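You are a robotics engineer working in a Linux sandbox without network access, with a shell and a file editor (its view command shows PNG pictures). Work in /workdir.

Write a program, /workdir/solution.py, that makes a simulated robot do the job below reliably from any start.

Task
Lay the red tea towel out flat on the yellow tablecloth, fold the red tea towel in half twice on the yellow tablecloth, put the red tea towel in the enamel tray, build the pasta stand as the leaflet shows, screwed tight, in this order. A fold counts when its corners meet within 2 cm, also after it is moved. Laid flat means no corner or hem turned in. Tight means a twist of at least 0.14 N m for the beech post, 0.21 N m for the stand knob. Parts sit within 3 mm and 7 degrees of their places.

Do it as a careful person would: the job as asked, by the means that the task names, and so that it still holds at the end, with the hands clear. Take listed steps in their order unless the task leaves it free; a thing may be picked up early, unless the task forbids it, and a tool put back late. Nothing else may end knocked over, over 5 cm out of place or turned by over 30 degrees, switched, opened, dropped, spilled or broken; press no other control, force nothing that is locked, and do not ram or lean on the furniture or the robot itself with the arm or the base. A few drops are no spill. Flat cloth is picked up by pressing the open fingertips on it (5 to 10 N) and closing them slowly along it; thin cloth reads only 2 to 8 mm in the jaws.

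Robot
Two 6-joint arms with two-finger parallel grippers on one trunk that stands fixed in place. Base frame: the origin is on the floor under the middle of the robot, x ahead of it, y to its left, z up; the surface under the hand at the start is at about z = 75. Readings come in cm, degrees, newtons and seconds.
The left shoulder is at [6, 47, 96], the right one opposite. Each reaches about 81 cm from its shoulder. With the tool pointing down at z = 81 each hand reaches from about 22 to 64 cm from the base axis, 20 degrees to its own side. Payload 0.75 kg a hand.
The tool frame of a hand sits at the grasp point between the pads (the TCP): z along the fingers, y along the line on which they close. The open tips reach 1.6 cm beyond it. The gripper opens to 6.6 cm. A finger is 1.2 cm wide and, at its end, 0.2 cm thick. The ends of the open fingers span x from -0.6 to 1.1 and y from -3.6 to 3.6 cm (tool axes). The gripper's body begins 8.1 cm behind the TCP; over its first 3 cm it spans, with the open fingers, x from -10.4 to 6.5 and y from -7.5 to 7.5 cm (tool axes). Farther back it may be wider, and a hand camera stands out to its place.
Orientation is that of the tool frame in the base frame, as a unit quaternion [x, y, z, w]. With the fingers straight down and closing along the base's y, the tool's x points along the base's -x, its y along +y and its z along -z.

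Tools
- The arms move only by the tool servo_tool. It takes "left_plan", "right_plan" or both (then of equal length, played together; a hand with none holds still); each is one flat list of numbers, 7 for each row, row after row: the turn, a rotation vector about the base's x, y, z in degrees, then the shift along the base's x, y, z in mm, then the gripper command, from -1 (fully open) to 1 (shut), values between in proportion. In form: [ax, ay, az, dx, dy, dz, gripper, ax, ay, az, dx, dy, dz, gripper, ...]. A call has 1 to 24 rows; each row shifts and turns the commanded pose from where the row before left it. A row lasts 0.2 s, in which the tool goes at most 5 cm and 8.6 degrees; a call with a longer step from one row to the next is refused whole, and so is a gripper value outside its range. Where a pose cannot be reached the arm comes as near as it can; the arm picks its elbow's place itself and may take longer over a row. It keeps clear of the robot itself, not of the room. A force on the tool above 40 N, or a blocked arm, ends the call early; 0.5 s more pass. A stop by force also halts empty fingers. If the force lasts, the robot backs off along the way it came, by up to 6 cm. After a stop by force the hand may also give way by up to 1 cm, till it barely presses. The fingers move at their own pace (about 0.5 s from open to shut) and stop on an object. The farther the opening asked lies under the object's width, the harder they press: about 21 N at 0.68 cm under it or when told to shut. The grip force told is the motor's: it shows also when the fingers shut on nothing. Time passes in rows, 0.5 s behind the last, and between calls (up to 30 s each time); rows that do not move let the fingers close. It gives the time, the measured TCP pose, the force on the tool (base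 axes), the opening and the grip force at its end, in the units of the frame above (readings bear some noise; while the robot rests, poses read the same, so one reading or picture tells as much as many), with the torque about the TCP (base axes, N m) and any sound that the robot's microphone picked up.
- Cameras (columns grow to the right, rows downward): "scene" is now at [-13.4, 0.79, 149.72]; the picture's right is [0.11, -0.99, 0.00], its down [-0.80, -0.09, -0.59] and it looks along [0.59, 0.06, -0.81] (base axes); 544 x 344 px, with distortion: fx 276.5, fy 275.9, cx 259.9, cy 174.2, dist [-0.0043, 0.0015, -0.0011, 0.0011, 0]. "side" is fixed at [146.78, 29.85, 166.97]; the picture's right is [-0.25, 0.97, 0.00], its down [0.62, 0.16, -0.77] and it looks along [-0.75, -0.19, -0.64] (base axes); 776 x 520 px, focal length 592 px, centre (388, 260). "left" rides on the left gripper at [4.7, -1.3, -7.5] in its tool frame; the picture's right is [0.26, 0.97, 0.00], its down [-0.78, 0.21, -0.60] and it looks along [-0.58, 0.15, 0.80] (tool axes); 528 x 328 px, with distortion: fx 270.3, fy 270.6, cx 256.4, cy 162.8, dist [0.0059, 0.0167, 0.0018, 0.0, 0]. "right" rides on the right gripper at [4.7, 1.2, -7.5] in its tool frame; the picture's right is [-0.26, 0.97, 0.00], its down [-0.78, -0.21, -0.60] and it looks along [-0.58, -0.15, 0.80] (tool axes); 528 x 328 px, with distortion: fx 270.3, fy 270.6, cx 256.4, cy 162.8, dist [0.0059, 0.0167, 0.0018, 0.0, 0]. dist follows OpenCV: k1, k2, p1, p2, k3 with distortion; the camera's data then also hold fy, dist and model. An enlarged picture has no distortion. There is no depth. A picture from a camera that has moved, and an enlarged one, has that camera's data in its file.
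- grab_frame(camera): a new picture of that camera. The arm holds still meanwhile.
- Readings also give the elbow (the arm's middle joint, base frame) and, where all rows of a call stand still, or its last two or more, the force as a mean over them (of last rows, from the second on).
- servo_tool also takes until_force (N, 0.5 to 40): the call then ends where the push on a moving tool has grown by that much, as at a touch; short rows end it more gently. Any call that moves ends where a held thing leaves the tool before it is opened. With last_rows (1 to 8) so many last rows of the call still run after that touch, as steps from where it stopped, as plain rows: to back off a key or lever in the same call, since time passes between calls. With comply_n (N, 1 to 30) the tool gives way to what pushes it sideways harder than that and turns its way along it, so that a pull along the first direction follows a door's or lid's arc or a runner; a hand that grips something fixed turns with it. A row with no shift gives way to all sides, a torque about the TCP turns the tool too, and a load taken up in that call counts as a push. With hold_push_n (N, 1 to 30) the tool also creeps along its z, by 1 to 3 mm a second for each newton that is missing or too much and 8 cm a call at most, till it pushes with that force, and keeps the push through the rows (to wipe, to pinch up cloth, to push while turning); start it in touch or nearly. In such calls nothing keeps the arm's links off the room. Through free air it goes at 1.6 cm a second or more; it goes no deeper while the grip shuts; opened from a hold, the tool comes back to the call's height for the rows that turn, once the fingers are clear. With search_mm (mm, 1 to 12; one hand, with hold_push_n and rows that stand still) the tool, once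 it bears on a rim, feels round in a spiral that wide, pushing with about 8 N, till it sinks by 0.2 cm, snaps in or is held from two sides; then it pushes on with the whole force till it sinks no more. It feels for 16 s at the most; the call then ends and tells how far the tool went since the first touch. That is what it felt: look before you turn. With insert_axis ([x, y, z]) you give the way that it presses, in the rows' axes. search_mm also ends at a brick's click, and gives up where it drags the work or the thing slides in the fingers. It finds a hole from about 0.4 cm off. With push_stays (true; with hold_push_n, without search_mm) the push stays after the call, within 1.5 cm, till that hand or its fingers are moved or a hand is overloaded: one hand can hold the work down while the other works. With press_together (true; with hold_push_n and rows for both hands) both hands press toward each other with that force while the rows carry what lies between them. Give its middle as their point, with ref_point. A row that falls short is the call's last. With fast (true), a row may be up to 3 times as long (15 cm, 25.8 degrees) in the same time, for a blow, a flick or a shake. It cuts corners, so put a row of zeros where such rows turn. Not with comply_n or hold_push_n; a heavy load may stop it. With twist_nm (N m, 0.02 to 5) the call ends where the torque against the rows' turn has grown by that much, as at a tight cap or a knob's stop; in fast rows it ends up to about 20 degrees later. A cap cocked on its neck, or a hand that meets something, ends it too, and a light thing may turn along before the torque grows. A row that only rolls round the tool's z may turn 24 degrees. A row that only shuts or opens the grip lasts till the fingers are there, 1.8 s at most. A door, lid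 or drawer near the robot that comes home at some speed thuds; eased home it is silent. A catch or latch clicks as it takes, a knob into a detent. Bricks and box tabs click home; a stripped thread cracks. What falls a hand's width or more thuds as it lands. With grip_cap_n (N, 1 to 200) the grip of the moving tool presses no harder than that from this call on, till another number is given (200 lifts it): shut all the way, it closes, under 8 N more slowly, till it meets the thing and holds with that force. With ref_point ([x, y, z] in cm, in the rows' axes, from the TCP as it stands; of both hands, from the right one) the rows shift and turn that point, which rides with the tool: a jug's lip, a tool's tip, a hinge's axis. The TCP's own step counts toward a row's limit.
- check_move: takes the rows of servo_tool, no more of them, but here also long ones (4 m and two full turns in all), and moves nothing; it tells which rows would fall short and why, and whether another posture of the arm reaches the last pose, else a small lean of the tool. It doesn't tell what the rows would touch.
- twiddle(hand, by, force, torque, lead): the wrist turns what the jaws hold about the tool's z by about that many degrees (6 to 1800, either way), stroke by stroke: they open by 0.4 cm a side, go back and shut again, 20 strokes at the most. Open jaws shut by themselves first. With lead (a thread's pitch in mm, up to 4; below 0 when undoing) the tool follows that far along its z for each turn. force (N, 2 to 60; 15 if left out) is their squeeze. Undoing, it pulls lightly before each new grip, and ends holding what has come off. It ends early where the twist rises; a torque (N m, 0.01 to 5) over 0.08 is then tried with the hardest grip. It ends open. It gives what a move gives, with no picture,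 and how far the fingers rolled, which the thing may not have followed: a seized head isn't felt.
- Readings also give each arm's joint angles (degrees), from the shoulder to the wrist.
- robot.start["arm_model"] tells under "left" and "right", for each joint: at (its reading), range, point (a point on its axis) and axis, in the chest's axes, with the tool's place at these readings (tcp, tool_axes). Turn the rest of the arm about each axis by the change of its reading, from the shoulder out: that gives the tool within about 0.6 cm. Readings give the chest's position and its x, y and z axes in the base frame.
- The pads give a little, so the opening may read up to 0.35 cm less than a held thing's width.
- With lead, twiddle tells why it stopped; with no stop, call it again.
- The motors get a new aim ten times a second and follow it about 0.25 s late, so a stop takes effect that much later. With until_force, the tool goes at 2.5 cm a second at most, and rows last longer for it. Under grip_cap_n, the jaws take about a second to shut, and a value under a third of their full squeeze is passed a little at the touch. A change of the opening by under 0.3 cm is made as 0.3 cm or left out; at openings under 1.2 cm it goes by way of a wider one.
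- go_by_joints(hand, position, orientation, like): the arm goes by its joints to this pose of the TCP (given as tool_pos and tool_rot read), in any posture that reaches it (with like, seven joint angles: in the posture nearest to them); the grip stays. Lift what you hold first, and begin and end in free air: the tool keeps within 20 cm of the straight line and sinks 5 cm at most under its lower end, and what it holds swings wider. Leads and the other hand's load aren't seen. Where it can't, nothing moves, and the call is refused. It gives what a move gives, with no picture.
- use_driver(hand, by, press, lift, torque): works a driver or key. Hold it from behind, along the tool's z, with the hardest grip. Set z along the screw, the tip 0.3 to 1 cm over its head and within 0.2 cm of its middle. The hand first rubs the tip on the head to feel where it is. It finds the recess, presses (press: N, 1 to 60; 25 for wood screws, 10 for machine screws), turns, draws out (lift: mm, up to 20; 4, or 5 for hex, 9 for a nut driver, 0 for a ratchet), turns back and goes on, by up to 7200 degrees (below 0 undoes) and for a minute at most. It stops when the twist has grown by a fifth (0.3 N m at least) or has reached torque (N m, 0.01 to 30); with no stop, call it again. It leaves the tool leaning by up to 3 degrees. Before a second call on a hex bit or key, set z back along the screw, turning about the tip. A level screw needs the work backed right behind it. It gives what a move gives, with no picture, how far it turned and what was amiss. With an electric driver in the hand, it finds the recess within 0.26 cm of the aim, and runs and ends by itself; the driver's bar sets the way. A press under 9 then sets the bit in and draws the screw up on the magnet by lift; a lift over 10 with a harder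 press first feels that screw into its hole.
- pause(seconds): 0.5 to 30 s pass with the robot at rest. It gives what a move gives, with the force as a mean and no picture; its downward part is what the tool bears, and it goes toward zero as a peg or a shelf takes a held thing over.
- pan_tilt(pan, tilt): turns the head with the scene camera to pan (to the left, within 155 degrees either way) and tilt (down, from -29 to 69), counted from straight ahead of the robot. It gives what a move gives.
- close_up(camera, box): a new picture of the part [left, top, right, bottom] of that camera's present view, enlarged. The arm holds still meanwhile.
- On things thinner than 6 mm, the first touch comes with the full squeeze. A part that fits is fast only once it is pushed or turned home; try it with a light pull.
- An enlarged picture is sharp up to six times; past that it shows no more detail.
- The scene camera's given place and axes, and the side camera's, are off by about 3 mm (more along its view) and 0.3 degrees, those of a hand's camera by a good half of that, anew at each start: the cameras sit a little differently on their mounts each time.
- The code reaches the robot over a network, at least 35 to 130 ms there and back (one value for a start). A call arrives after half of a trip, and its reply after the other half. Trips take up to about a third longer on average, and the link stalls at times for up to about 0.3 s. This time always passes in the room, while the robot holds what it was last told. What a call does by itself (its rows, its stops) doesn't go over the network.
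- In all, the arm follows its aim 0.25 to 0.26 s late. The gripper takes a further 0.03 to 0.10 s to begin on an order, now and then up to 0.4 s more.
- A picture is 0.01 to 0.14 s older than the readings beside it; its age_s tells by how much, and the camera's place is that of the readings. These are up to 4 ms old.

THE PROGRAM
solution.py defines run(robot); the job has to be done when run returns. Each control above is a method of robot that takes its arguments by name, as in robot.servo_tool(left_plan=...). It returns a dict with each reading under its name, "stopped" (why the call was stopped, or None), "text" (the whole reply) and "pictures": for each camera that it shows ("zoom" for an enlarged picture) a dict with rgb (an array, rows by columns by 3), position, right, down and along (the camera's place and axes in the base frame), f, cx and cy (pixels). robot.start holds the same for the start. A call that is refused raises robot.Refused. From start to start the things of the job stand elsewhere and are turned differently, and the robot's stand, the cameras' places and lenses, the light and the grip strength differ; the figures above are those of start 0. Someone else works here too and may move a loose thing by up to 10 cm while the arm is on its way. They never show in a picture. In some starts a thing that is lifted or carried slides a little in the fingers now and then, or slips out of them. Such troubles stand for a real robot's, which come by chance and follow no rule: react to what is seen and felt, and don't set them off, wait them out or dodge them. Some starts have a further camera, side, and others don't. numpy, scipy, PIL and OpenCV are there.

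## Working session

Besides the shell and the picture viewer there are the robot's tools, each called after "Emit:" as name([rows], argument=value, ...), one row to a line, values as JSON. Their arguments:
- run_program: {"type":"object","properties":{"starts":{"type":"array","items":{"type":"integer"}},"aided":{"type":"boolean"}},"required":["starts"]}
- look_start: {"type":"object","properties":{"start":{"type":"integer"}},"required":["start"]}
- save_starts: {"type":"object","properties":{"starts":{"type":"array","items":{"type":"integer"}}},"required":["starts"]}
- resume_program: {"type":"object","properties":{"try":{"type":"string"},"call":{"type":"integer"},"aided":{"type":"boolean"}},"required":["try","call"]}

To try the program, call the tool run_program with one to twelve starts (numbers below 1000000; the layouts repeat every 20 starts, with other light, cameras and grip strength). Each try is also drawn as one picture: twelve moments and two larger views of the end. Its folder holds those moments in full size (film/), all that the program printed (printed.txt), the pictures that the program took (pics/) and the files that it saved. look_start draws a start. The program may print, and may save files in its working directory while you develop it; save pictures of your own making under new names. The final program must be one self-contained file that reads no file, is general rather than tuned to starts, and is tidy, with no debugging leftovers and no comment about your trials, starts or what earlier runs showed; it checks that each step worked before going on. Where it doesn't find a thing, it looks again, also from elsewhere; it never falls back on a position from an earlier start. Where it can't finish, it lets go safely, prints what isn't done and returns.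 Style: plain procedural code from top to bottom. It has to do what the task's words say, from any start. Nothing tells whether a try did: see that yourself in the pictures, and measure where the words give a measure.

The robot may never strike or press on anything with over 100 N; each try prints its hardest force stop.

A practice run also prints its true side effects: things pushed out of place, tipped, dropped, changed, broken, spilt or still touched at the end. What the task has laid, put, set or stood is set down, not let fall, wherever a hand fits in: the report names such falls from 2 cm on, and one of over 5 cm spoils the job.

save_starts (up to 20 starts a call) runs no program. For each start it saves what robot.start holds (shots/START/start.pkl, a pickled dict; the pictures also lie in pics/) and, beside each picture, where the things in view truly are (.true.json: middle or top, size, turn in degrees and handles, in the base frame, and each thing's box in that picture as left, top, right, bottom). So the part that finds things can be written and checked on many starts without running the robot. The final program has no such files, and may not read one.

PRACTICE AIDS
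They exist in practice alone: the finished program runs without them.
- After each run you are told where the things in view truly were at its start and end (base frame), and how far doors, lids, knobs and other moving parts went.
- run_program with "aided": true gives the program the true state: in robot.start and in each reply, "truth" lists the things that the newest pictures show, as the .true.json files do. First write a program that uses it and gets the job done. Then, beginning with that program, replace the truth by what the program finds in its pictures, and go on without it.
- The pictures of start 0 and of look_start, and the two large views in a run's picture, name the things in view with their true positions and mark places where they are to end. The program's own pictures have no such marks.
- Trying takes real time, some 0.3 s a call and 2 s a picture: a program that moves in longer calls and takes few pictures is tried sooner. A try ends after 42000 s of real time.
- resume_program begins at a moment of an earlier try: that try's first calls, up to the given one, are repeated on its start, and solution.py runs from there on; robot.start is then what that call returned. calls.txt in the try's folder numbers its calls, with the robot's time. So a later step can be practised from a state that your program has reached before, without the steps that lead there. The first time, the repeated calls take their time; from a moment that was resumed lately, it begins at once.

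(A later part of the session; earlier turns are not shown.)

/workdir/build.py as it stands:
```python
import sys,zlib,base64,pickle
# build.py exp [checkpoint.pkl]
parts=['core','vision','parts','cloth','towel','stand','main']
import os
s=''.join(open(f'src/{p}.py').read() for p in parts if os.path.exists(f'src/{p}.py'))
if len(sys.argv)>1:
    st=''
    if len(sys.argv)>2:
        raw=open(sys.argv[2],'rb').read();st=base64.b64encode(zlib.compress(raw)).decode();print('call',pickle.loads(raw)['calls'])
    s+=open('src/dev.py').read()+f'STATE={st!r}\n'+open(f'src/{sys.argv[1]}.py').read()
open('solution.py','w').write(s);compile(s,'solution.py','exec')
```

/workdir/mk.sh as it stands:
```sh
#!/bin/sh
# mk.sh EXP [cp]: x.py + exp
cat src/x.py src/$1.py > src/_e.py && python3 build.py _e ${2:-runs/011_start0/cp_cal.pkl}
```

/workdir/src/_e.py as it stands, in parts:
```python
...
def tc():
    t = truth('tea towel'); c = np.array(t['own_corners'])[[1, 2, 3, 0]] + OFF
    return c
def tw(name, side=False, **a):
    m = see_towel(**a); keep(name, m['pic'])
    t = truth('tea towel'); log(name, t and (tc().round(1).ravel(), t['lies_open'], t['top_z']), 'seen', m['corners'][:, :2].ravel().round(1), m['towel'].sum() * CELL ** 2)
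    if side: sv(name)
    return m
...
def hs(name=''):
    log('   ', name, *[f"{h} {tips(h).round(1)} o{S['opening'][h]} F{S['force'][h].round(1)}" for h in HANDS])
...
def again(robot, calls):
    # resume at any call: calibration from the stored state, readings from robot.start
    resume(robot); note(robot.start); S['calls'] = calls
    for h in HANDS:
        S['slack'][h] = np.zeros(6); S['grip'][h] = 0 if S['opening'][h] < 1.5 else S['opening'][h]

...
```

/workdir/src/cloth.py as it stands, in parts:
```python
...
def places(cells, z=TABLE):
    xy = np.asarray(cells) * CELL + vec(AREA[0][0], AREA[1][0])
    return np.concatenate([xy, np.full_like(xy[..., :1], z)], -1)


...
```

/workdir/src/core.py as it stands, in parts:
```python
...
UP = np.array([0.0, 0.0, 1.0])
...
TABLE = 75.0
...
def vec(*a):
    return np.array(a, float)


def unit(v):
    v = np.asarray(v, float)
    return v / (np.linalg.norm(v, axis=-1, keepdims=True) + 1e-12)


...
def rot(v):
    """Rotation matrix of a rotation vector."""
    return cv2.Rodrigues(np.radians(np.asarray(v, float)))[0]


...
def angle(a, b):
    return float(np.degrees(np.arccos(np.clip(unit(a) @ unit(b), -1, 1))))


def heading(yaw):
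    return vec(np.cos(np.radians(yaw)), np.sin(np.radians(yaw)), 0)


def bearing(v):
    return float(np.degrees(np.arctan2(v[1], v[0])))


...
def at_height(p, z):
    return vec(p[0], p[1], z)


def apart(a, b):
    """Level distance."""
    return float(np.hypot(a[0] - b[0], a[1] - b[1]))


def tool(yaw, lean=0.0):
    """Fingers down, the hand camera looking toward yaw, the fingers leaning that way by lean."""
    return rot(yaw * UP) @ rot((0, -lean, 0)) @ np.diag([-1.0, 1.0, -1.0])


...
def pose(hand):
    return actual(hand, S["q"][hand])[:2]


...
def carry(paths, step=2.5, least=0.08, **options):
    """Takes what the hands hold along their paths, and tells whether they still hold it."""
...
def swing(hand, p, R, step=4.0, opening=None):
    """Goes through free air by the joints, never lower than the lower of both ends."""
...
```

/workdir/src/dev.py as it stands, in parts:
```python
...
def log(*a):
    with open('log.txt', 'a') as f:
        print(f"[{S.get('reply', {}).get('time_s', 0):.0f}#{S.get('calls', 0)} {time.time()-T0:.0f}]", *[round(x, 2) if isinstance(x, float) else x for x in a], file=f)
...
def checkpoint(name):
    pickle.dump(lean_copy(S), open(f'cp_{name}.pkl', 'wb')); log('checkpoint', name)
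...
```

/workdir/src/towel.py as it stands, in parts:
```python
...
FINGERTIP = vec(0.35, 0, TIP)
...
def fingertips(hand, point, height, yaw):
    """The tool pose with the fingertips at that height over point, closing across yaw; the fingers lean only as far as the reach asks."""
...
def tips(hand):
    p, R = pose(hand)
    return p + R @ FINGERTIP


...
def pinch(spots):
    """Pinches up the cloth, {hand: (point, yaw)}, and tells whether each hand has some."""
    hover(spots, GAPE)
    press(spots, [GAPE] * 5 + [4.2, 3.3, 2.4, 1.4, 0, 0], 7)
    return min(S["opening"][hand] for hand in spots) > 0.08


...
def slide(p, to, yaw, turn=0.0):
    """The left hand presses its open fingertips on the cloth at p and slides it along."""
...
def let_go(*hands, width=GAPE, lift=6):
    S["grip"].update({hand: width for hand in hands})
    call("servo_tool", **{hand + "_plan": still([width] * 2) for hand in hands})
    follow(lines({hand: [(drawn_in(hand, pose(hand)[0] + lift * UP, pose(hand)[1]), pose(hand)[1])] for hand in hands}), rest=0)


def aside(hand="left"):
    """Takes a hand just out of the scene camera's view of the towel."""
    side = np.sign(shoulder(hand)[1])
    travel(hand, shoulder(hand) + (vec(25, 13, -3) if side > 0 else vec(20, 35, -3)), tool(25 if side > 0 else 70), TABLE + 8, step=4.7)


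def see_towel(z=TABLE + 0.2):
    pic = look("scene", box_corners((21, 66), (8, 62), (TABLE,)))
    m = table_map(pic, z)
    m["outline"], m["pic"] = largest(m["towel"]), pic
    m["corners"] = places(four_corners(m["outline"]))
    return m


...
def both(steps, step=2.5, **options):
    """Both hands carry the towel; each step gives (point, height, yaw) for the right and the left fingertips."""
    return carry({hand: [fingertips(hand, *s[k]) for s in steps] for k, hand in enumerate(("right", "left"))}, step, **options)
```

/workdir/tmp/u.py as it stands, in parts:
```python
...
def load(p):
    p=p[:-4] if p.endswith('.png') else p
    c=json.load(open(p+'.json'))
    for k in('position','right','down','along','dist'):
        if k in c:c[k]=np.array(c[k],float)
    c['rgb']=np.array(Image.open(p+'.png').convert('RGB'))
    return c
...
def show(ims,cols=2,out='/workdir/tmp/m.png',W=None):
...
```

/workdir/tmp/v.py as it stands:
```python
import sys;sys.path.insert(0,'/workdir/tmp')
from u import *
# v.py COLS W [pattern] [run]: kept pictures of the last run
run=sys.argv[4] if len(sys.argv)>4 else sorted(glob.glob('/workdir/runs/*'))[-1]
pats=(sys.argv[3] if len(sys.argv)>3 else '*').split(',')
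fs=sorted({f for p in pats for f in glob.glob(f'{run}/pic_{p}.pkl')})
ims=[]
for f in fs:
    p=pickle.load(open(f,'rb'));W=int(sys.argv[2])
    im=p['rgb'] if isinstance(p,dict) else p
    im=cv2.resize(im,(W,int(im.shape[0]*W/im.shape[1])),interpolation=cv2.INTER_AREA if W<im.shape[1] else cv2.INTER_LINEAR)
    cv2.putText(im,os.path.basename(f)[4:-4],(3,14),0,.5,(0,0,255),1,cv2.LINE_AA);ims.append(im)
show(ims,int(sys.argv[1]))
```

View /workdir/tmp/a.png

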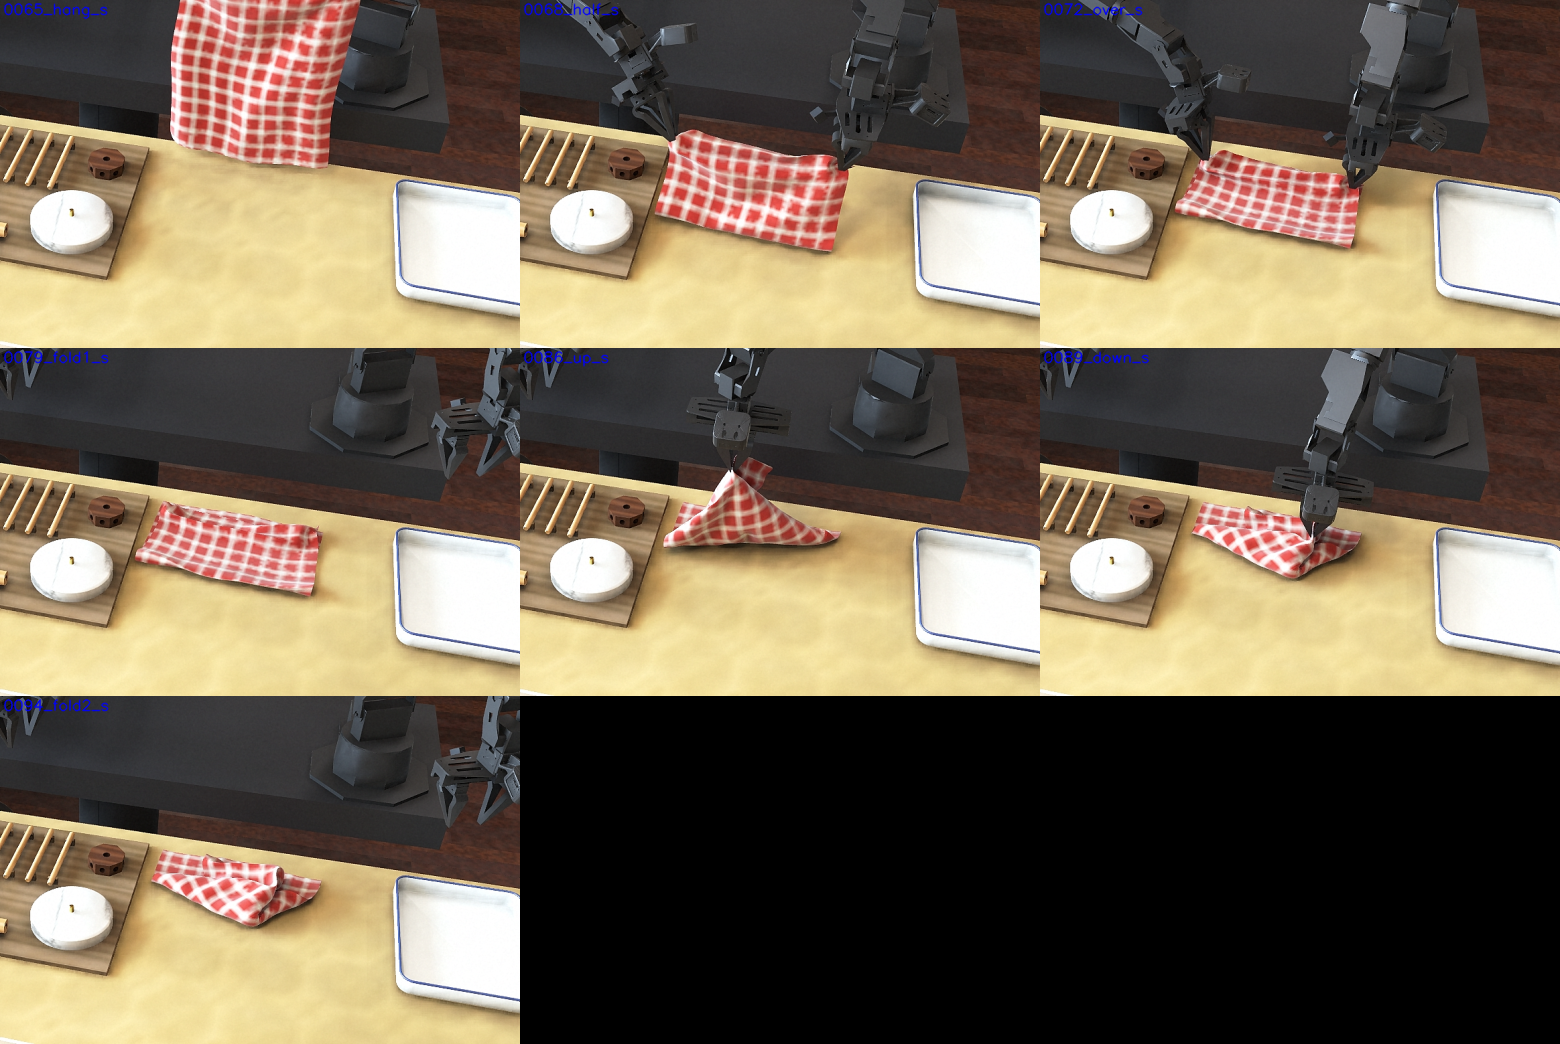

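View /workdir/tmp/b.png

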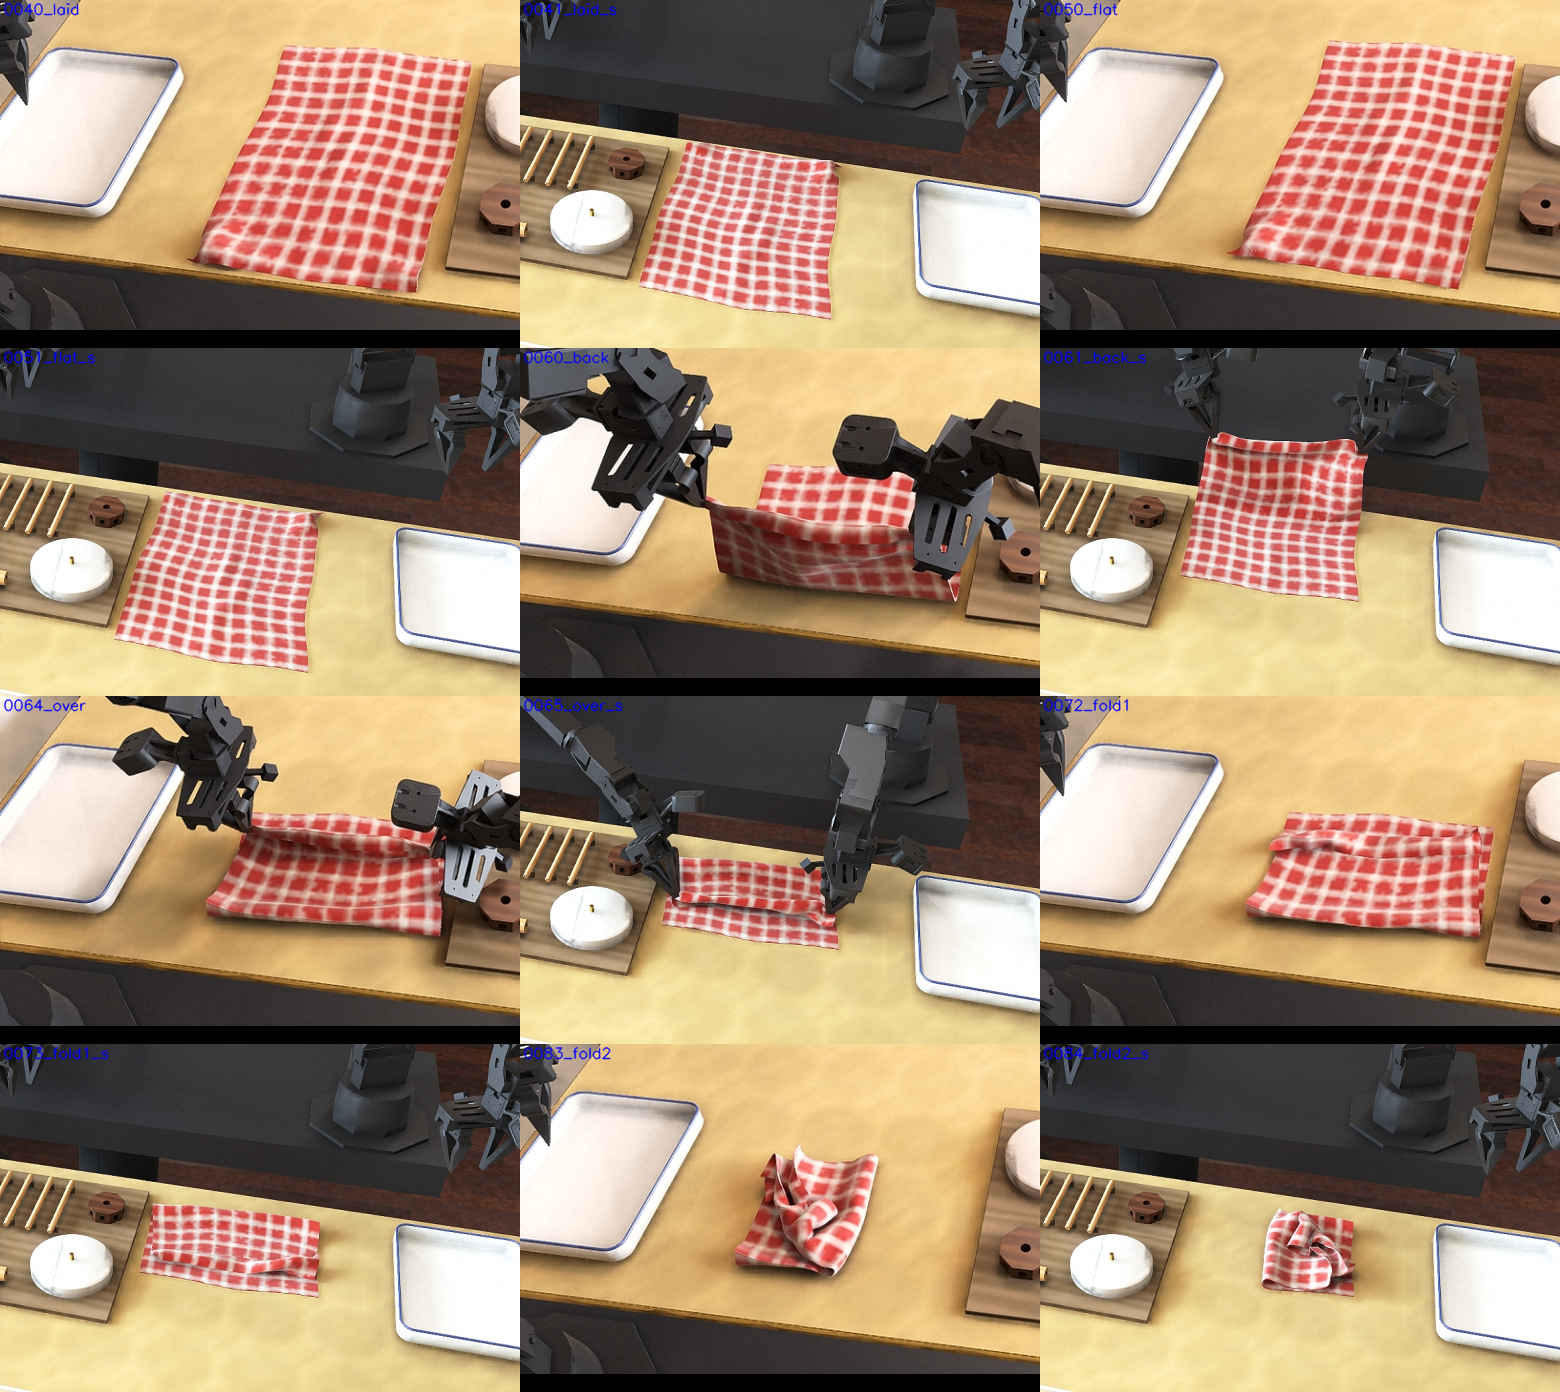

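```bash
cd /workdir
cat > src/e15.py <<'E'

def held(point, h, yaw, lean, toward=90):
    R = rot(lean * heading(toward - 90)) @ tool(yaw)
    return at_height(point, TABLE + h) - R @ FINGERTIP, R
def run(robot):
    again(robot, 51); Y = 12.7; HALF = 18.85
    tw('flat'); c = tc()
    near = (c[0] + c[3]) / 2; u = heading(bearing(c[2] - c[1]) - 90)
    slide(near + 3.5 * u, vec(23.8, Y + 13.9, 0), bearing(u), -bearing(u)); aside(); tw('back', 1); checkpoint('back')
    c = tc(); v = unit(at_height(c[2] - c[1], 0)); u = np.cross(v, UP); yaw = bearing(v)
    a, b = c[1] - HALF * u + 1.5 * v, c[2] - HALF * u - 1.5 * v
    log(a, b)
    if not pinch(dict(right=(a, yaw - 12), left=(b, yaw))): return hs('empty')
    hs('pinched'); tw('pinched', 1)
    r, l = tips('right'), tips('left'); span = apart(r, l)
    if not both([((r, 2, yaw - 12), (l, 2, yaw)), ((r, 19, yaw), (l, 19, yaw))], 3): return hs('lost')
    hs('up'); tw('up', 1)
    def bar(x, y, h, a, lean): return held(vec(x, y, 0), h, a, lean, 75), held(vec(x, y, 0) + span * heading(a), h, a, lean * (1 - a / 90), 90)
    def go(*steps, step=2.5): return carry({hand: [s[k] for s in steps] for k, hand in enumerate(('right', 'left'))}, step)
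    if not go(bar(33, 18, 20, 60, 45), bar(28, 23, 20, 30, 55), bar(25.3, 29, 19, 0, 70)): return hs('lost')
    go(bar(25.3, 29, 17, 0, 70), step=1); hs('turned'); tw('turned', 1)
    go(bar(25.3, 28, 15, 0, 66), bar(25.3, 25.5, 12.5, 0, 58), bar(25.3, 21, 7.8, 0, 45), bar(25.3, 17, 4.2, 0, 33), bar(25.3, 14.8, 2.5, 0, 28), step=1.6); hs('down'); tw('down', 1)
    let_go('left', 'right', width=3); aside('right'); aside(); tw('fold1', 1); checkpoint('fold1')
    c = tc(); w = unit(at_height(c[2] + c[1] - c[3] - c[0], 0)); log('w', w)
    u = unit(at_height(c[2] + c[3] - c[1] - c[0], 0)); v = np.cross(UP, u); yaw = bearing(v)
    lo = min((c[[0, 3]], c[[1, 2]]), key=lambda p: p[:, 2].sum()); mid = c.mean(0); mid = mid + ((lo.mean(0) - mid) @ v) * v
    m = see_towel(); out = places(m['outline']); line = out[abs((out - mid) @ u) < 1.5]
    a, b = mid + (((line - mid) @ v).min() + 1.2) * v, mid + (((line - mid) @ v).max() - 0.7) * v
    log(lo, mid, a, b)
    if not pinch(dict(right=(a, yaw - 10), left=(b, yaw))): return hs('empty')
    hs('pinched2'); tw('pinched2', 1)
    r, l = tips('right'), tips('left')
    def at(dx, h): return (r + dx * u, h, yaw), (l + dx * u, h, yaw)
    if not both([at(0, 2), at(1, 14)], 2.5): return hs('lost')
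    hs('up2'); tw('up2', 1)
    both([at(1, 11.5), at(0, 10), at(-3, 7), at(-8, 3.5), at(-10.5, 2.5)], 1.6); hs('down2'); tw('down2', 1)
    let_go('left', 'right', width=3.5); aside('right'); aside(); tw('fold2', 1); checkpoint('fold2')
E
./mk.sh e15 runs/019_start0/cp_laid.pkl; cat tmp/dry.py tmp/d1.py
```

```text
call 39
# dry run of solution.py against a kinematic stand-in (reach check only)
import sys,pickle,numpy as np,os
os.chdir('/tmp');ns={};exec(compile(open('/workdir/solution.py').read(),'s','exec'),ns)
st=pickle.load(open('/workdir/shots/0/start.pkl','rb'))
class R: start=st
ns['setup'](R);ns['mount_cameras'](st);globals().update(ns)
def follow_(ways,openings=None,rest=1,free=True,**o):
    for h,w in ways.items():
        w=np.array([S['q'][h],*w]);S['q'][h]=w[-1]
        print(h,len(w),'maxstep',abs(np.diff(w,axis=0)).max(0).round(0),'lo',w.min(0).round(0),'hi',w.max(0).round(0),tips(h).round(1))
    return dict(stopped=None)
ns['follow']=follow_
exec(open('/workdir/tmp/dry.py').read())
print(S['model']['left']['range'].T)
Y=13.2;span=21
for h,p in(('right',vec(28,14.5,0)),('left',vec(28,35,0))): swing(h,*fingertips(h,p,.8,90))
def edge(x, h, y=Y + 2.5): return (vec(x, y, 0), h, 90), (vec(x, y + span, 0), h, 90)
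both([edge(34, 14), edge(34, 28), edge(30, 36.5)], 3.5)
both([edge(*s) for s in ((37, 36.5), (43, 36.5), (46, 36), (45.9, 35.5), (45, 30), (42, 24), (38, 18), (34, 12.5), (30, 8), (28, 4), (28, 3))], 14, fast=True)
swing('left',*fingertips('left',vec(51,15,0),.8,0));span=31.4
def turned(x, h, a, s=span, dx=0): return (vec(x + dx, Y + 4, 0), h + 2.5 * (h > 20), 90 - a), (vec(x, Y + 4, 0) + s * heading(a), h, a)
for s in [turned(27, 14, 0, span - 3), turned(28, 26, 15), turned(34, 26, 45), turned(42, 26, 70), turned(48, 25, 90),turned(48, 22.5, 90), turned(43, 18, 90, dx=-1), turned(35, 10, 90, dx=-2), turned(27.5, 2.5, 90, dx=-2.7)]: both([s],3);print('   lean',angle(pose('right')[1][:,2],-UP),angle(pose('left')[1][:,2],-UP))
```

```bash
cd /workdir && cat > tmp/d1.py <<'E'
exec(open('/workdir/tmp/dry.py').read())
yaw=90;r=vec(39,14.2,0);l=vec(39,39,0);span=24.8
swing('right',*fingertips('right',r,.8,78));swing('left',*fingertips('left',l,.8,90))
print(angle(pose('right')[1][:,2],-UP))
both([((r, 2, yaw - 12), (l, 2, yaw)), ((r, 19, yaw), (l, 19, yaw))], 3)
print(angle(pose('right')[1][:,2],-UP))
def bar(x, y, h, a, lean): return held(vec(x, y, 0), h, a, lean, 75), held(vec(x, y, 0) + span * heading(a), h, a, lean * (1 - a / 90), 90)
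def go(*steps, step=2.5): return carry({hand: [s[k] for s in steps] for k, hand in enumerate(('right', 'left'))}, step)
for b in (bar(33, 18, 20, 60, 45), bar(28, 23, 20, 30, 55), bar(25.3, 29, 19, 0, 70),bar(25.3, 29, 17, 0, 70),bar(25.3, 28, 15, 0, 66), bar(25.3, 25.5, 12.5, 0, 58), bar(25.3, 21, 7.8, 0, 45), bar(25.3, 17, 4.2, 0, 33), bar(25.3, 14.8, 2.5, 0, 28)): go(b)
E
python3 tmp/d1.py
```

```text
right 12 maxstep [0. 3. 1. 2. 5. 8.] lo [ 54.  29.  42.   0.  41. -29.] hi [58. 65. 55. 17. 96. 54.] [39.  14.2 75.8]
left 11 maxstep [2. 3. 4. 0. 6. 7.] lo [13.  1. 89.  0. 35. 29.] hi [ 29.  21. 123.   0.  91. 103.] [39.  39.  75.8]
34.0004812223814
right 9 maxstep [2. 4. 2. 8. 3. 7.] lo [ 58.  49.  41.  -0.  41. -29.] hi [ 62.  65.  45.  17.  52. -16.] [39.  14.2 94. ]
left 9 maxstep [0. 4. 3. 0. 5. 0.] lo [ 13.  -0. 111.   0.  35. 103.] hi [ 13.  21. 123.   0.  70. 103.] [39. 39. 94.]
38.00220781722319
right 6 maxstep [1. 1. 2. 2. 3. 6.] lo [ 62.  46.  41.  -0.  42. -28.] hi [65. 49. 48. 10. 52.  0.] [33. 18. 95.]
left 6 maxstep [1. 3. 4. 3. 2. 5.] lo [ 13.  -0.  92. -14.  70.  81.] hi [ 18.  13. 111.   0.  80. 103.] [45.4 39.5 95. ]
right 6 maxstep [1. 1. 1. 2. 3. 9.] lo [65. 46. 48.  6. 27.  0.] hi [72. 48. 51. 11. 42. 37.] [28. 23. 95.]
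left 6 maxstep [3. 4. 4. 4. 4. 5.] lo [ 18.  13.  70. -32.  80.  60.] hi [ 29.  31.  92. -14.  97.  81.] [49.5 35.4 95. ]
right 7 maxstep [ 1.  2.  3.  7.  3. 12.] lo [72. 48. 42. -3. 10. 37.] hi [76. 58. 50.  8. 27. 79.] [25.3 29.  94. ]
left 7 maxstep [2. 5. 6. 6. 5. 8.] lo [ 29.  31.  38. -59.  97.  26.] hi [ 41.  60.  70. -32. 123.  60.] [50.4 29.  93.9]
right 2 maxstep [0. 1. 1. 1. 2. 1.] lo [76. 58. 42. -5.  7. 79.] hi [76. 60. 43. -3. 10. 80.] [25.3 29.  92. ]
left 2 maxstep [0. 1. 1. 1. 0. 3.] lo [ 41.  60.  38. -59. 123.  26.] hi [ 41.  62.  39. -58. 123.  28.] [50.1 29.  92. ]
right 2 maxstep [0. 1. 3. 2. 2. 3.] lo [75. 59. 43. -5.  7. 77.] hi [76. 60. 46. -2.  9. 80.] [25.3 28.  90. ]
left 2 maxstep [0. 2. 2. 4. 1. 2.] lo [ 41.  62.  37. -58. 121.  28.] hi [ 41.  63.  39. -53. 123.  30.] [50.1 28.  90. ]
right 3 maxstep [0. 2. 3. 2. 3. 2.] lo [75. 56. 46. -2.  9. 74.] hi [75. 59. 52.  1. 15. 77.] [25.3 25.5 87.5]
left 3 maxstep [0. 2. 3. 3. 1. 1.] lo [ 41.  63.  30. -53. 120.  30.] hi [ 42.  66.  37. -47. 121.  31.] [50.1 25.5 87.5]Traceback (most recent call last):
  File "/workdir/tmp/d1.py", line 9, in <module>
    for b in (bar(33, 18, 20, 60, 45), bar(28, 23, 20, 30, 55), bar(25.3, 29, 19, 0, 70),bar(25.3, 29, 17, 0, 70),bar(25.3, 28, 15, 0, 66), bar(25.3, 25.5, 12.5, 0, 58), bar(25.3, 21, 7.8, 0, 45), bar(25.3, 17, 4.2, 0, 33), bar(25.3, 14.8, 2.5, 0, 28)): go(b)
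                                                                                                                                                                                                                                                              ~~^^^
  File "/workdir/tmp/d1.py", line 8, in go
    def go(*steps, step=2.5): return carry({hand: [s[k] for s in steps] for k, hand in enumerate(('right', 'left'))}, step)
                                     ~~~~~^^^^^^^^^^^^^^^^^^^^^^^^^^^^^^^^^^^^^^^^^^^^^^^^^^^^^^^^^^^^^^^^^^^^^^^^^^^^^^^^^
  File "s", line 246, in carry
  File "s", line 239, in lines
Failed: the left arm does not reach [50.0, 20.0, 84.0]
```

```bash
cd /workdir && python3 - <<'E'
import re
new="def bar(x, y, h, a, lean): return held(vec(x, y, 0), h, a, lean, 76), held(vec(x, y + 1.5 * np.sin(np.radians(lean)) ** 2 * (1 - a / 90), 0) + span * heading(a), h + 0.8 * (lean / 70) ** 2, a, 12 * (1 - a / 90), 90)"
for f in('src/e15.py','tmp/d1.py'):
    s=open(f).read();s=re.sub(r'def bar.*',new,s);open(f,'w').write(s)
E
./mk.sh e15 runs/019_start0/cp_laid.pkl; python3 tmp/d1.py | tail -8
```

```text
call 39
right 3 maxstep [0. 2. 3. 0. 3. 0.] lo [74. 56. 46.  5.  9. 70.] hi [75. 59. 52.  6. 15. 70.] [25.3 25.5 87.5]
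left 3 maxstep [1. 2. 1. 0. 1. 2.] lo [ 27.  31.  71. -11.  81.  29.] hi [ 29.  35.  72. -11.  82.  32.] [50.1 26.6 88. ]
right 4 maxstep [0. 1. 3. 0. 3. 0.] lo [73. 53. 52.  5. 15. 70.] hi [74. 56. 58.  5. 24. 70.] [25.3 21.  82.8]
left 4 maxstep [2. 3. 2. 0. 1. 2.] lo [ 29.  35.  65. -11.  79.  32.] hi [ 34.  44.  71. -10.  81.  36.] [50.1 21.8 83.1]
right 4 maxstep [0. 0. 1. 0. 4. 0.] lo [72. 53. 58.  4. 24. 70.] hi [73. 53. 60.  5. 34. 70.] [25.3 17.  79.2]
left 4 maxstep [1. 3. 4. 0. 1. 1.] lo [ 34.  44.  55. -10.  79.  36.] hi [ 37.  52.  65. -10.  80.  40.] [50.1 17.4 79.4]
right 3 maxstep [0. 0. 1. 0. 2. 0.] lo [72. 53. 60.  3. 34. 69.] hi [72. 53. 62.  4. 37. 70.] [25.3 14.8 77.5]
left 3 maxstep [1. 3. 4. 0. 1. 1.] lo [ 37.  52.  48. -10.  80.  40.] hi [39. 58. 55. -9. 82. 41.] [50.1 15.1 77.6]
```

Emit:
resume_program(try="022_start0", call=51, aided=true)

```text
start 0: the program ran to its end; ended at 204 s after 64 calls; force stops 0; side effects: towel tray was pushed out of place; picture: runs/025_start0/film.png
truly, at the start (base frame, cm): red tea towel middle [46.5, 27.4, 76.0], its own corners [[29.7, 34.5, 75.1], [28.4, 21.3, 75.1], [63.8, 21.8, 75.1], [61.5, 36.3, 75.1]], 51% lying open; yellow tablecloth top [58.6, 16.1, 75.0], turned -90.0 degrees; towel tray top [39.6, 48.6, 75.4], turned -75.0 degrees; marble foot middle [50.1, 3.1, 77.6], turned -90.0 degrees; walnut hub middle [34.6, 5.1, 77.0], turned -90.0 degrees; brass washer middle [49.1, -12.9, 76.9], turned -90.0 degrees; drying rod middle [36.1, -2.4, 77.1], turned -90.0 degrees; drying rod middle [36.1, -6.2, 77.1], turned -90.0 degrees; drying rod middle [36.1, -10.0, 77.1], turned -90.0 degrees; drying rod middle [36.1, -13.8, 77.1], turned -90.0 degrees; drying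 rod middle [36.1, -17.6, 77.1], turned -90.0 degrees; drying rod middle [36.1, -21.4, 77.1], turned -90.0 degrees; drying rod middle [36.1, -25.2, 77.1], turned -90.0 degrees; drying rod middle [36.1, -29.0, 77.1], turned -90.0 degrees; beech post middle [55.6, -17.8, 77.7], turned 0.0 degrees; stand knob middle [49.1, -20.9, 77.4], turned -90.0 degrees
truly, at the end (base frame, cm): red tea towel middle [31.9, 22.2, 76.4], its own corners [[37.9, 32.3, 75.4], [32.4, 31.9, 76.0], [38.7, 31.5, 75.1], [38.9, 30.0, 75.3]], 26% lying open; yellow tablecloth top [58.6, 16.1, 75.0], turned -90.0 degrees; towel tray top [40.0, 62.4, 75.4], turned -90.0 degrees; marble foot middle [50.1, 3.1, 77.6], turned -90.0 degrees; walnut hub middle [34.6, 5.1, 77.0], turned -90.0 degrees; brass washer middle [49.1, -12.9, 76.9], turned -90.0 degrees; drying rod middle [36.1, -2.4, 77.1], turned -90.0 degrees; drying rod middle [36.1, -6.2, 77.1], turned -90.0 degrees; drying rod middle [36.1, -10.0, 77.1], turned -90.0 degrees; drying rod middle [36.1, -13.8, 77.1], turned -90.0 degrees; drying rod middle [36.1, -17.6, 77.1], turned -90.0 degrees; drying rod middle [36.1, -21.4, 77.1], turned -90.0 degrees; drying rod middle [36.1, -25.2, 77.1], turned -90.0 degrees; drying rod middle [36.1, -29.0, 77.1], turned -90.0 degrees; beech post middle [55.6, -17.8, 77.7], turned 0.0 degrees; stand knob middle [49.1, -20.9, 77.4], turned -90.0 degrees
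```

```bash
cd /workdir && cat runs/025_start0/log.txt && python3 tmp/v.py 3 520 '*_s'
```

```text
[100#52 1] flat (array([24.2, 13.8, 75.1, 61.9, 12.8, 75.1, 61.4, 40.8, 75.1, 24.6, 41.4, 75.9]), 1.0, 76.5) seen [61.  40.8 25.2 40.8 24.6 14.  61.6 13. ] 1010.04
[118#63 35] back (array([23.5, 13. , 75.1, 60.9, 13.4, 75.1, 59.8, 41. , 75.1, 22.2, 40.4, 75.5]), 1.0, 75.9) seen [23.8 13.2 60.6 13.6 59.4 41.  22.6 40.4] 1017.68
[118#64 36] checkpoint back
[118#64 36] [42.01 14.2  75.1 ] [41.02 38.8  75.1 ]
[137#70 93]     pinched left [40.8 38.8 75.1] o0.54 F[ 0.6  0.5 10. ] right [42.1 14.6 75.6] o0.36 F[-3.1 -4.6 10. ]
[137#71 94] pinched (array([25.8, 13. , 75.1, 59.3, 14. , 75.1, 56.8, 41.8, 75.1, 24.1, 40.8, 75.6]), 0.91, 77.6) seen [26.  13.2 58.6 18.6 56.4 41.8 24.6 40.8] 857.32
[140#73 106]     up left [41.  38.8 94. ] o0.25 F[-1.  -1.2 -4.1] right [42.  14.8 92.2] o0.29 F[-0.9 -1.1 -3.2]
[140#74 107] up (array([43.3, 15.6, 75.2, 46.1, 15.8, 75.1, 45.9, 41.2, 78.4, 41.4, 43. , 77.1]), 0.13, 95.6) seen [59.4 53.4 43.2 43.8 42.8 15.8 58.6 20.4] 580.6
[146#77 131]     turned left [49.7 30.1 92.2] o0.25 F[ 4.7 -2.3  1.3] right [24.8 29.1 91.7] o0.29 F[1.4 3.1 1.6]
[146#78 132] turned (array([25.2, 29.2, 75.4, 24.6, 28.6, 75.2, 51. , 27.8, 75.6, 52.1, 29.8, 75.3]), 0.12, 93.8) seen [48.8 29.  61.  35.6 62.6 38.4 35.6 38. ] 108.4
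[150#80 150]     down left [48.9 15.7 76.7] o0.25 F[-7.9  6.8  2.6] right [25.  14.3 77. ] o0.29 F[ 2.6 10.  -3.9]
[150#81 151] down (array([24.1, 29.8, 75.2, 23.4, 30.8, 75.1, 51.2, 30.8, 75.1, 50.9, 32.4, 75.9]), 0.48, 78.3) seen [24.2 15.2 50.6 16.8 50.6 32.2 23.8 30.6] 415.24
[162#89 172] fold1 (array([24.2, 29.8, 75.2, 23.5, 31. , 75.1, 51.2, 30.8, 75.1, 50.8, 32.6, 75.9]), 0.52, 77.1) seen [50.8 32.4 23.8 30.6 24.4 13.2 52.  14.2] 489.56
[162#90 173] checkpoint fold1
[162#90 173] w [-0.39 -0.92  0.  ]
[162#91 173] [[23.5  30.95 75.1 ]
 [51.2  30.75 75.1 ]] [37.43 30.85 75.33] [38.19 14.45 75.33] [37.45 30.57 75.33]
[185#99 267]     pinched2 left [38.  30.1 75.1] o0.65 F[-2.7  1.9  8.7] right [38.5 15.2 75.6] o0.65 F[-5.4 -9.1  8.6]
[185#100 269] pinched2 (array([28.1, 32. , 75.1, 26.6, 31.6, 75.1, 51.2, 30.2, 75.1, 50. , 32.4, 75.3]), 0.43, 78.0) seen [25.8 14.  48.2 14.6 49.8 32.4 26.8 31.4] 389.4
[188#102 288]     up2 left [39.6 29.8 88.8] o0.22 F[ 0.1  0.4 -3. ] right [39.4 15.2 87.2] o0.36 F[-1.6 -1.6 -4.3]
[188#103 289] up2 (array([40.5, 31.8, 80.8, 40. , 32.2, 76.9, 41.5, 31. , 77.9, 40.4, 32.4, 79.2]), 0.16, 91.4) seen [32.2 17.6 47.4 16.4 54.8 34.6 40.8 32. ] 276.4
[192#105 312]     down2 left [27.8 29.7 78.5] o0.22 F[ 4.1 -2.5 -2.5] right [28.3 14.8 79. ] o0.36 F[ -4.6 -12.9  -0.3]
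[192#106 313] down2 (array([32.8, 31.6, 76.8, 38.8, 31.8, 75.1, 39.1, 30.4, 75.3, 38.1, 32.8, 75.2]), 0.22, 81.2) seen [26.8 29.2 29.  17.2 36.2 19.6 37.  31. ] 97.64
[204#114 341] fold2 (array([32.8, 32.2, 76. , 39.1, 31.8, 75.1, 39.3, 30.2, 75.3, 38.3, 32.6, 75.4]), 0.26, 78.6) seen [28.8 13.4 40.4 14.2 39.  31.4 25.2 30.2] 233.96
[204#115 342] checkpoint fold2
```

View /workdir/tmp/m.png

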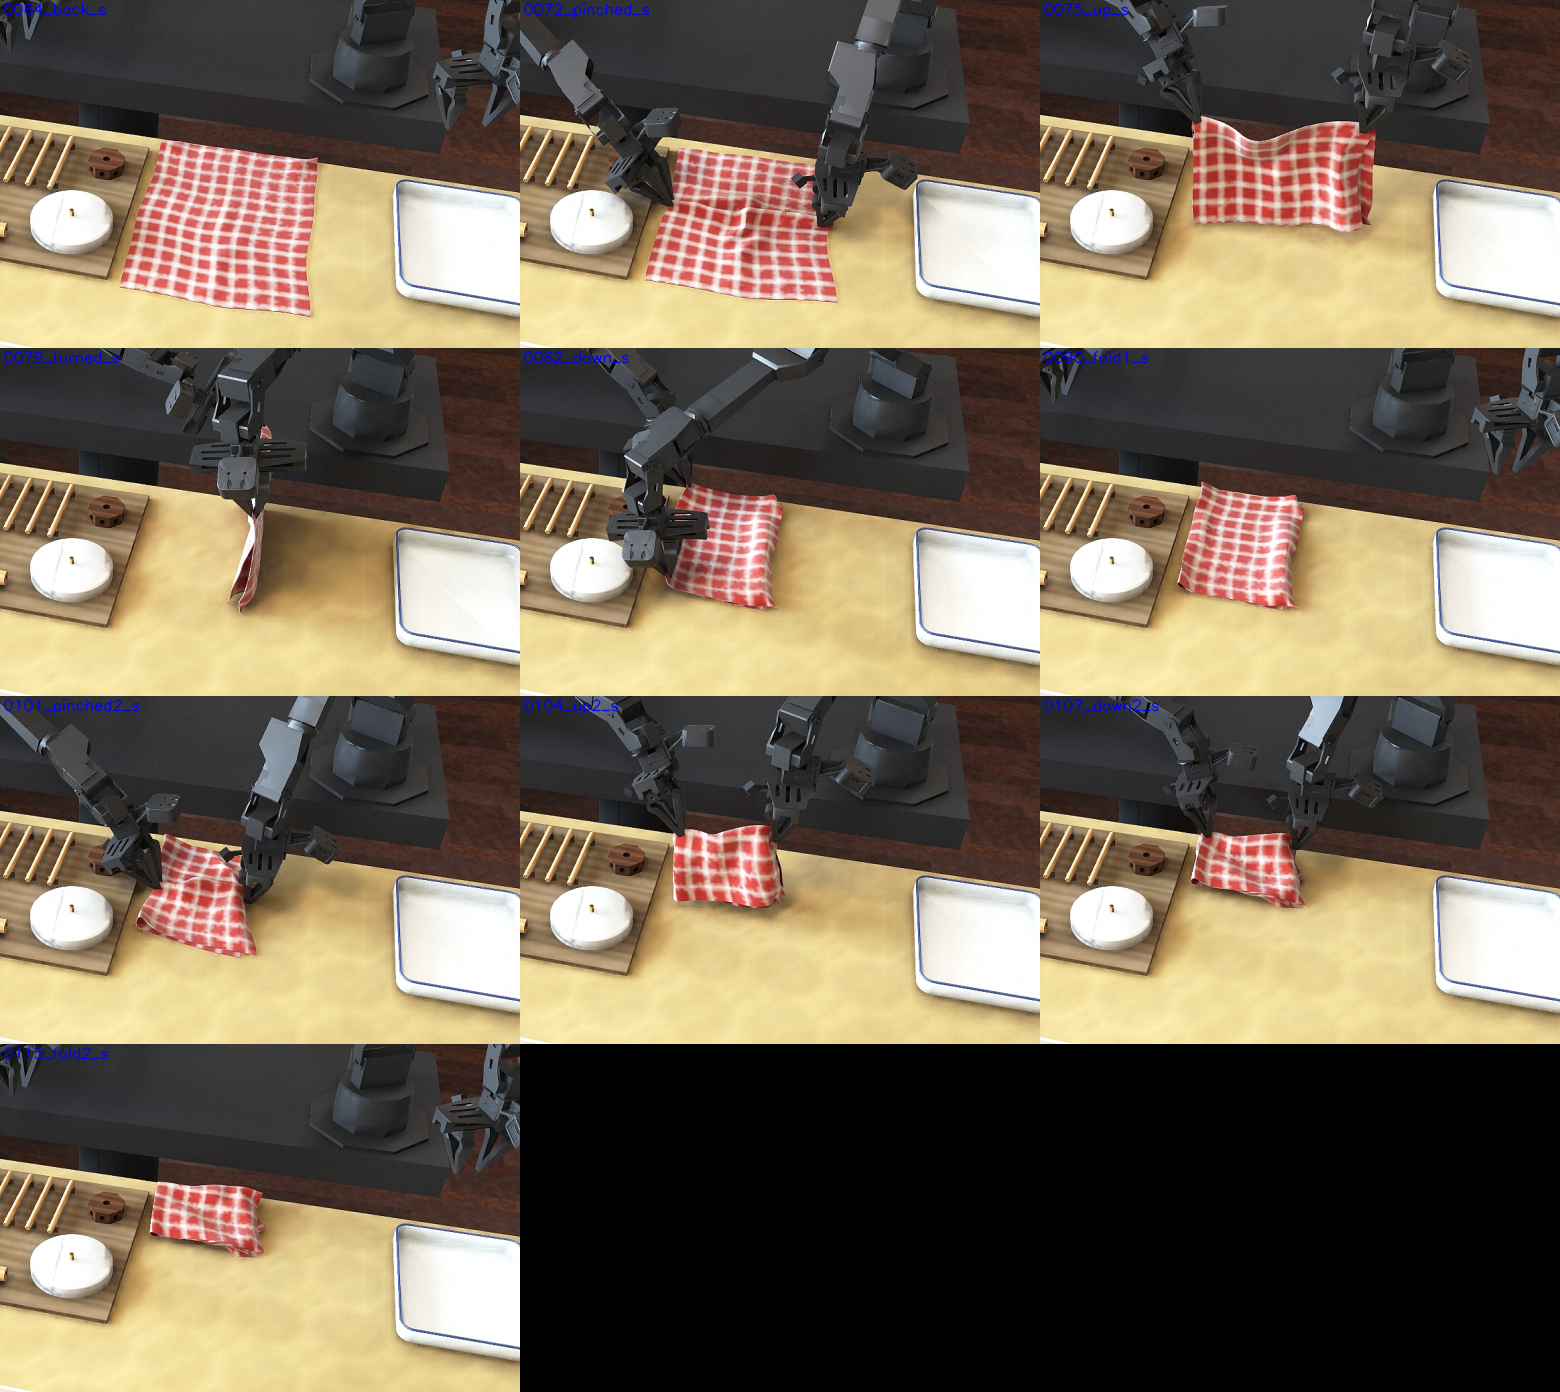

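```bash
cd /workdir && cat > tmp/z.py <<'E'
import sys;sys.path.insert(0,'/workdir/tmp')
from u import *
# z.py COLS W pattern x0,x1,y0,y1 [run]: crops of kept scene pictures round a table area (side pictures: centre crop)
run=sys.argv[5] if len(sys.argv)>5 else sorted(glob.glob('/workdir/runs/*'))[-1]
fs=sorted({f for p in sys.argv[3].split(',') for f in glob.glob(f'{run}/pic_{p}.pkl')})
x0,x1,y0,y1=map(float,sys.argv[4].split(','));W=int(sys.argv[2]);ims=[]
for f in fs:
    p=pickle.load(open(f,'rb'))
    if isinstance(p,dict):
        P=np.array([(x,y,z) for x in(x0,x1) for y in(y0,y1) for z in (75,79)]);c=(P-p['eye'])@p['axes'];px=np.c_[p['cx']+p['f']*c[:,0]/c[:,2],p['cy']+p['f']*c[:,1]/c[:,2]]
        a=np.maximum(px.min(0),0).astype(int);b=px.max(0).astype(int);im=p['rgb'][a[1]:b[1],a[0]:b[0]]
    else:
        h,w=p.shape[:2];im=p[int(.2*h):int(.8*h),int(.2*w):int(.7*w)]
    s=min(W/im.shape[1],.8*W/im.shape[0]);im=cv2.resize(im,None,fx=s,fy=s,interpolation=cv2.INTER_CUBIC);o=np.zeros((int(.8*W)+1,W+1,3),np.uint8);o[:im.shape[0],:im.shape[1]]=im
    cv2.putText(o,os.path.basename(f)[4:-4],(3,14),0,.5,(0,0,255),1,cv2.LINE_AA);ims.append(o)
show(ims,int(sys.argv[1]))
E
python3 tmp/z.py 3 500 '*fold1*,*pinched2*,*up2*,*down2_s,*fold2*' 22,53,11,35
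```

```text
(no output)
```

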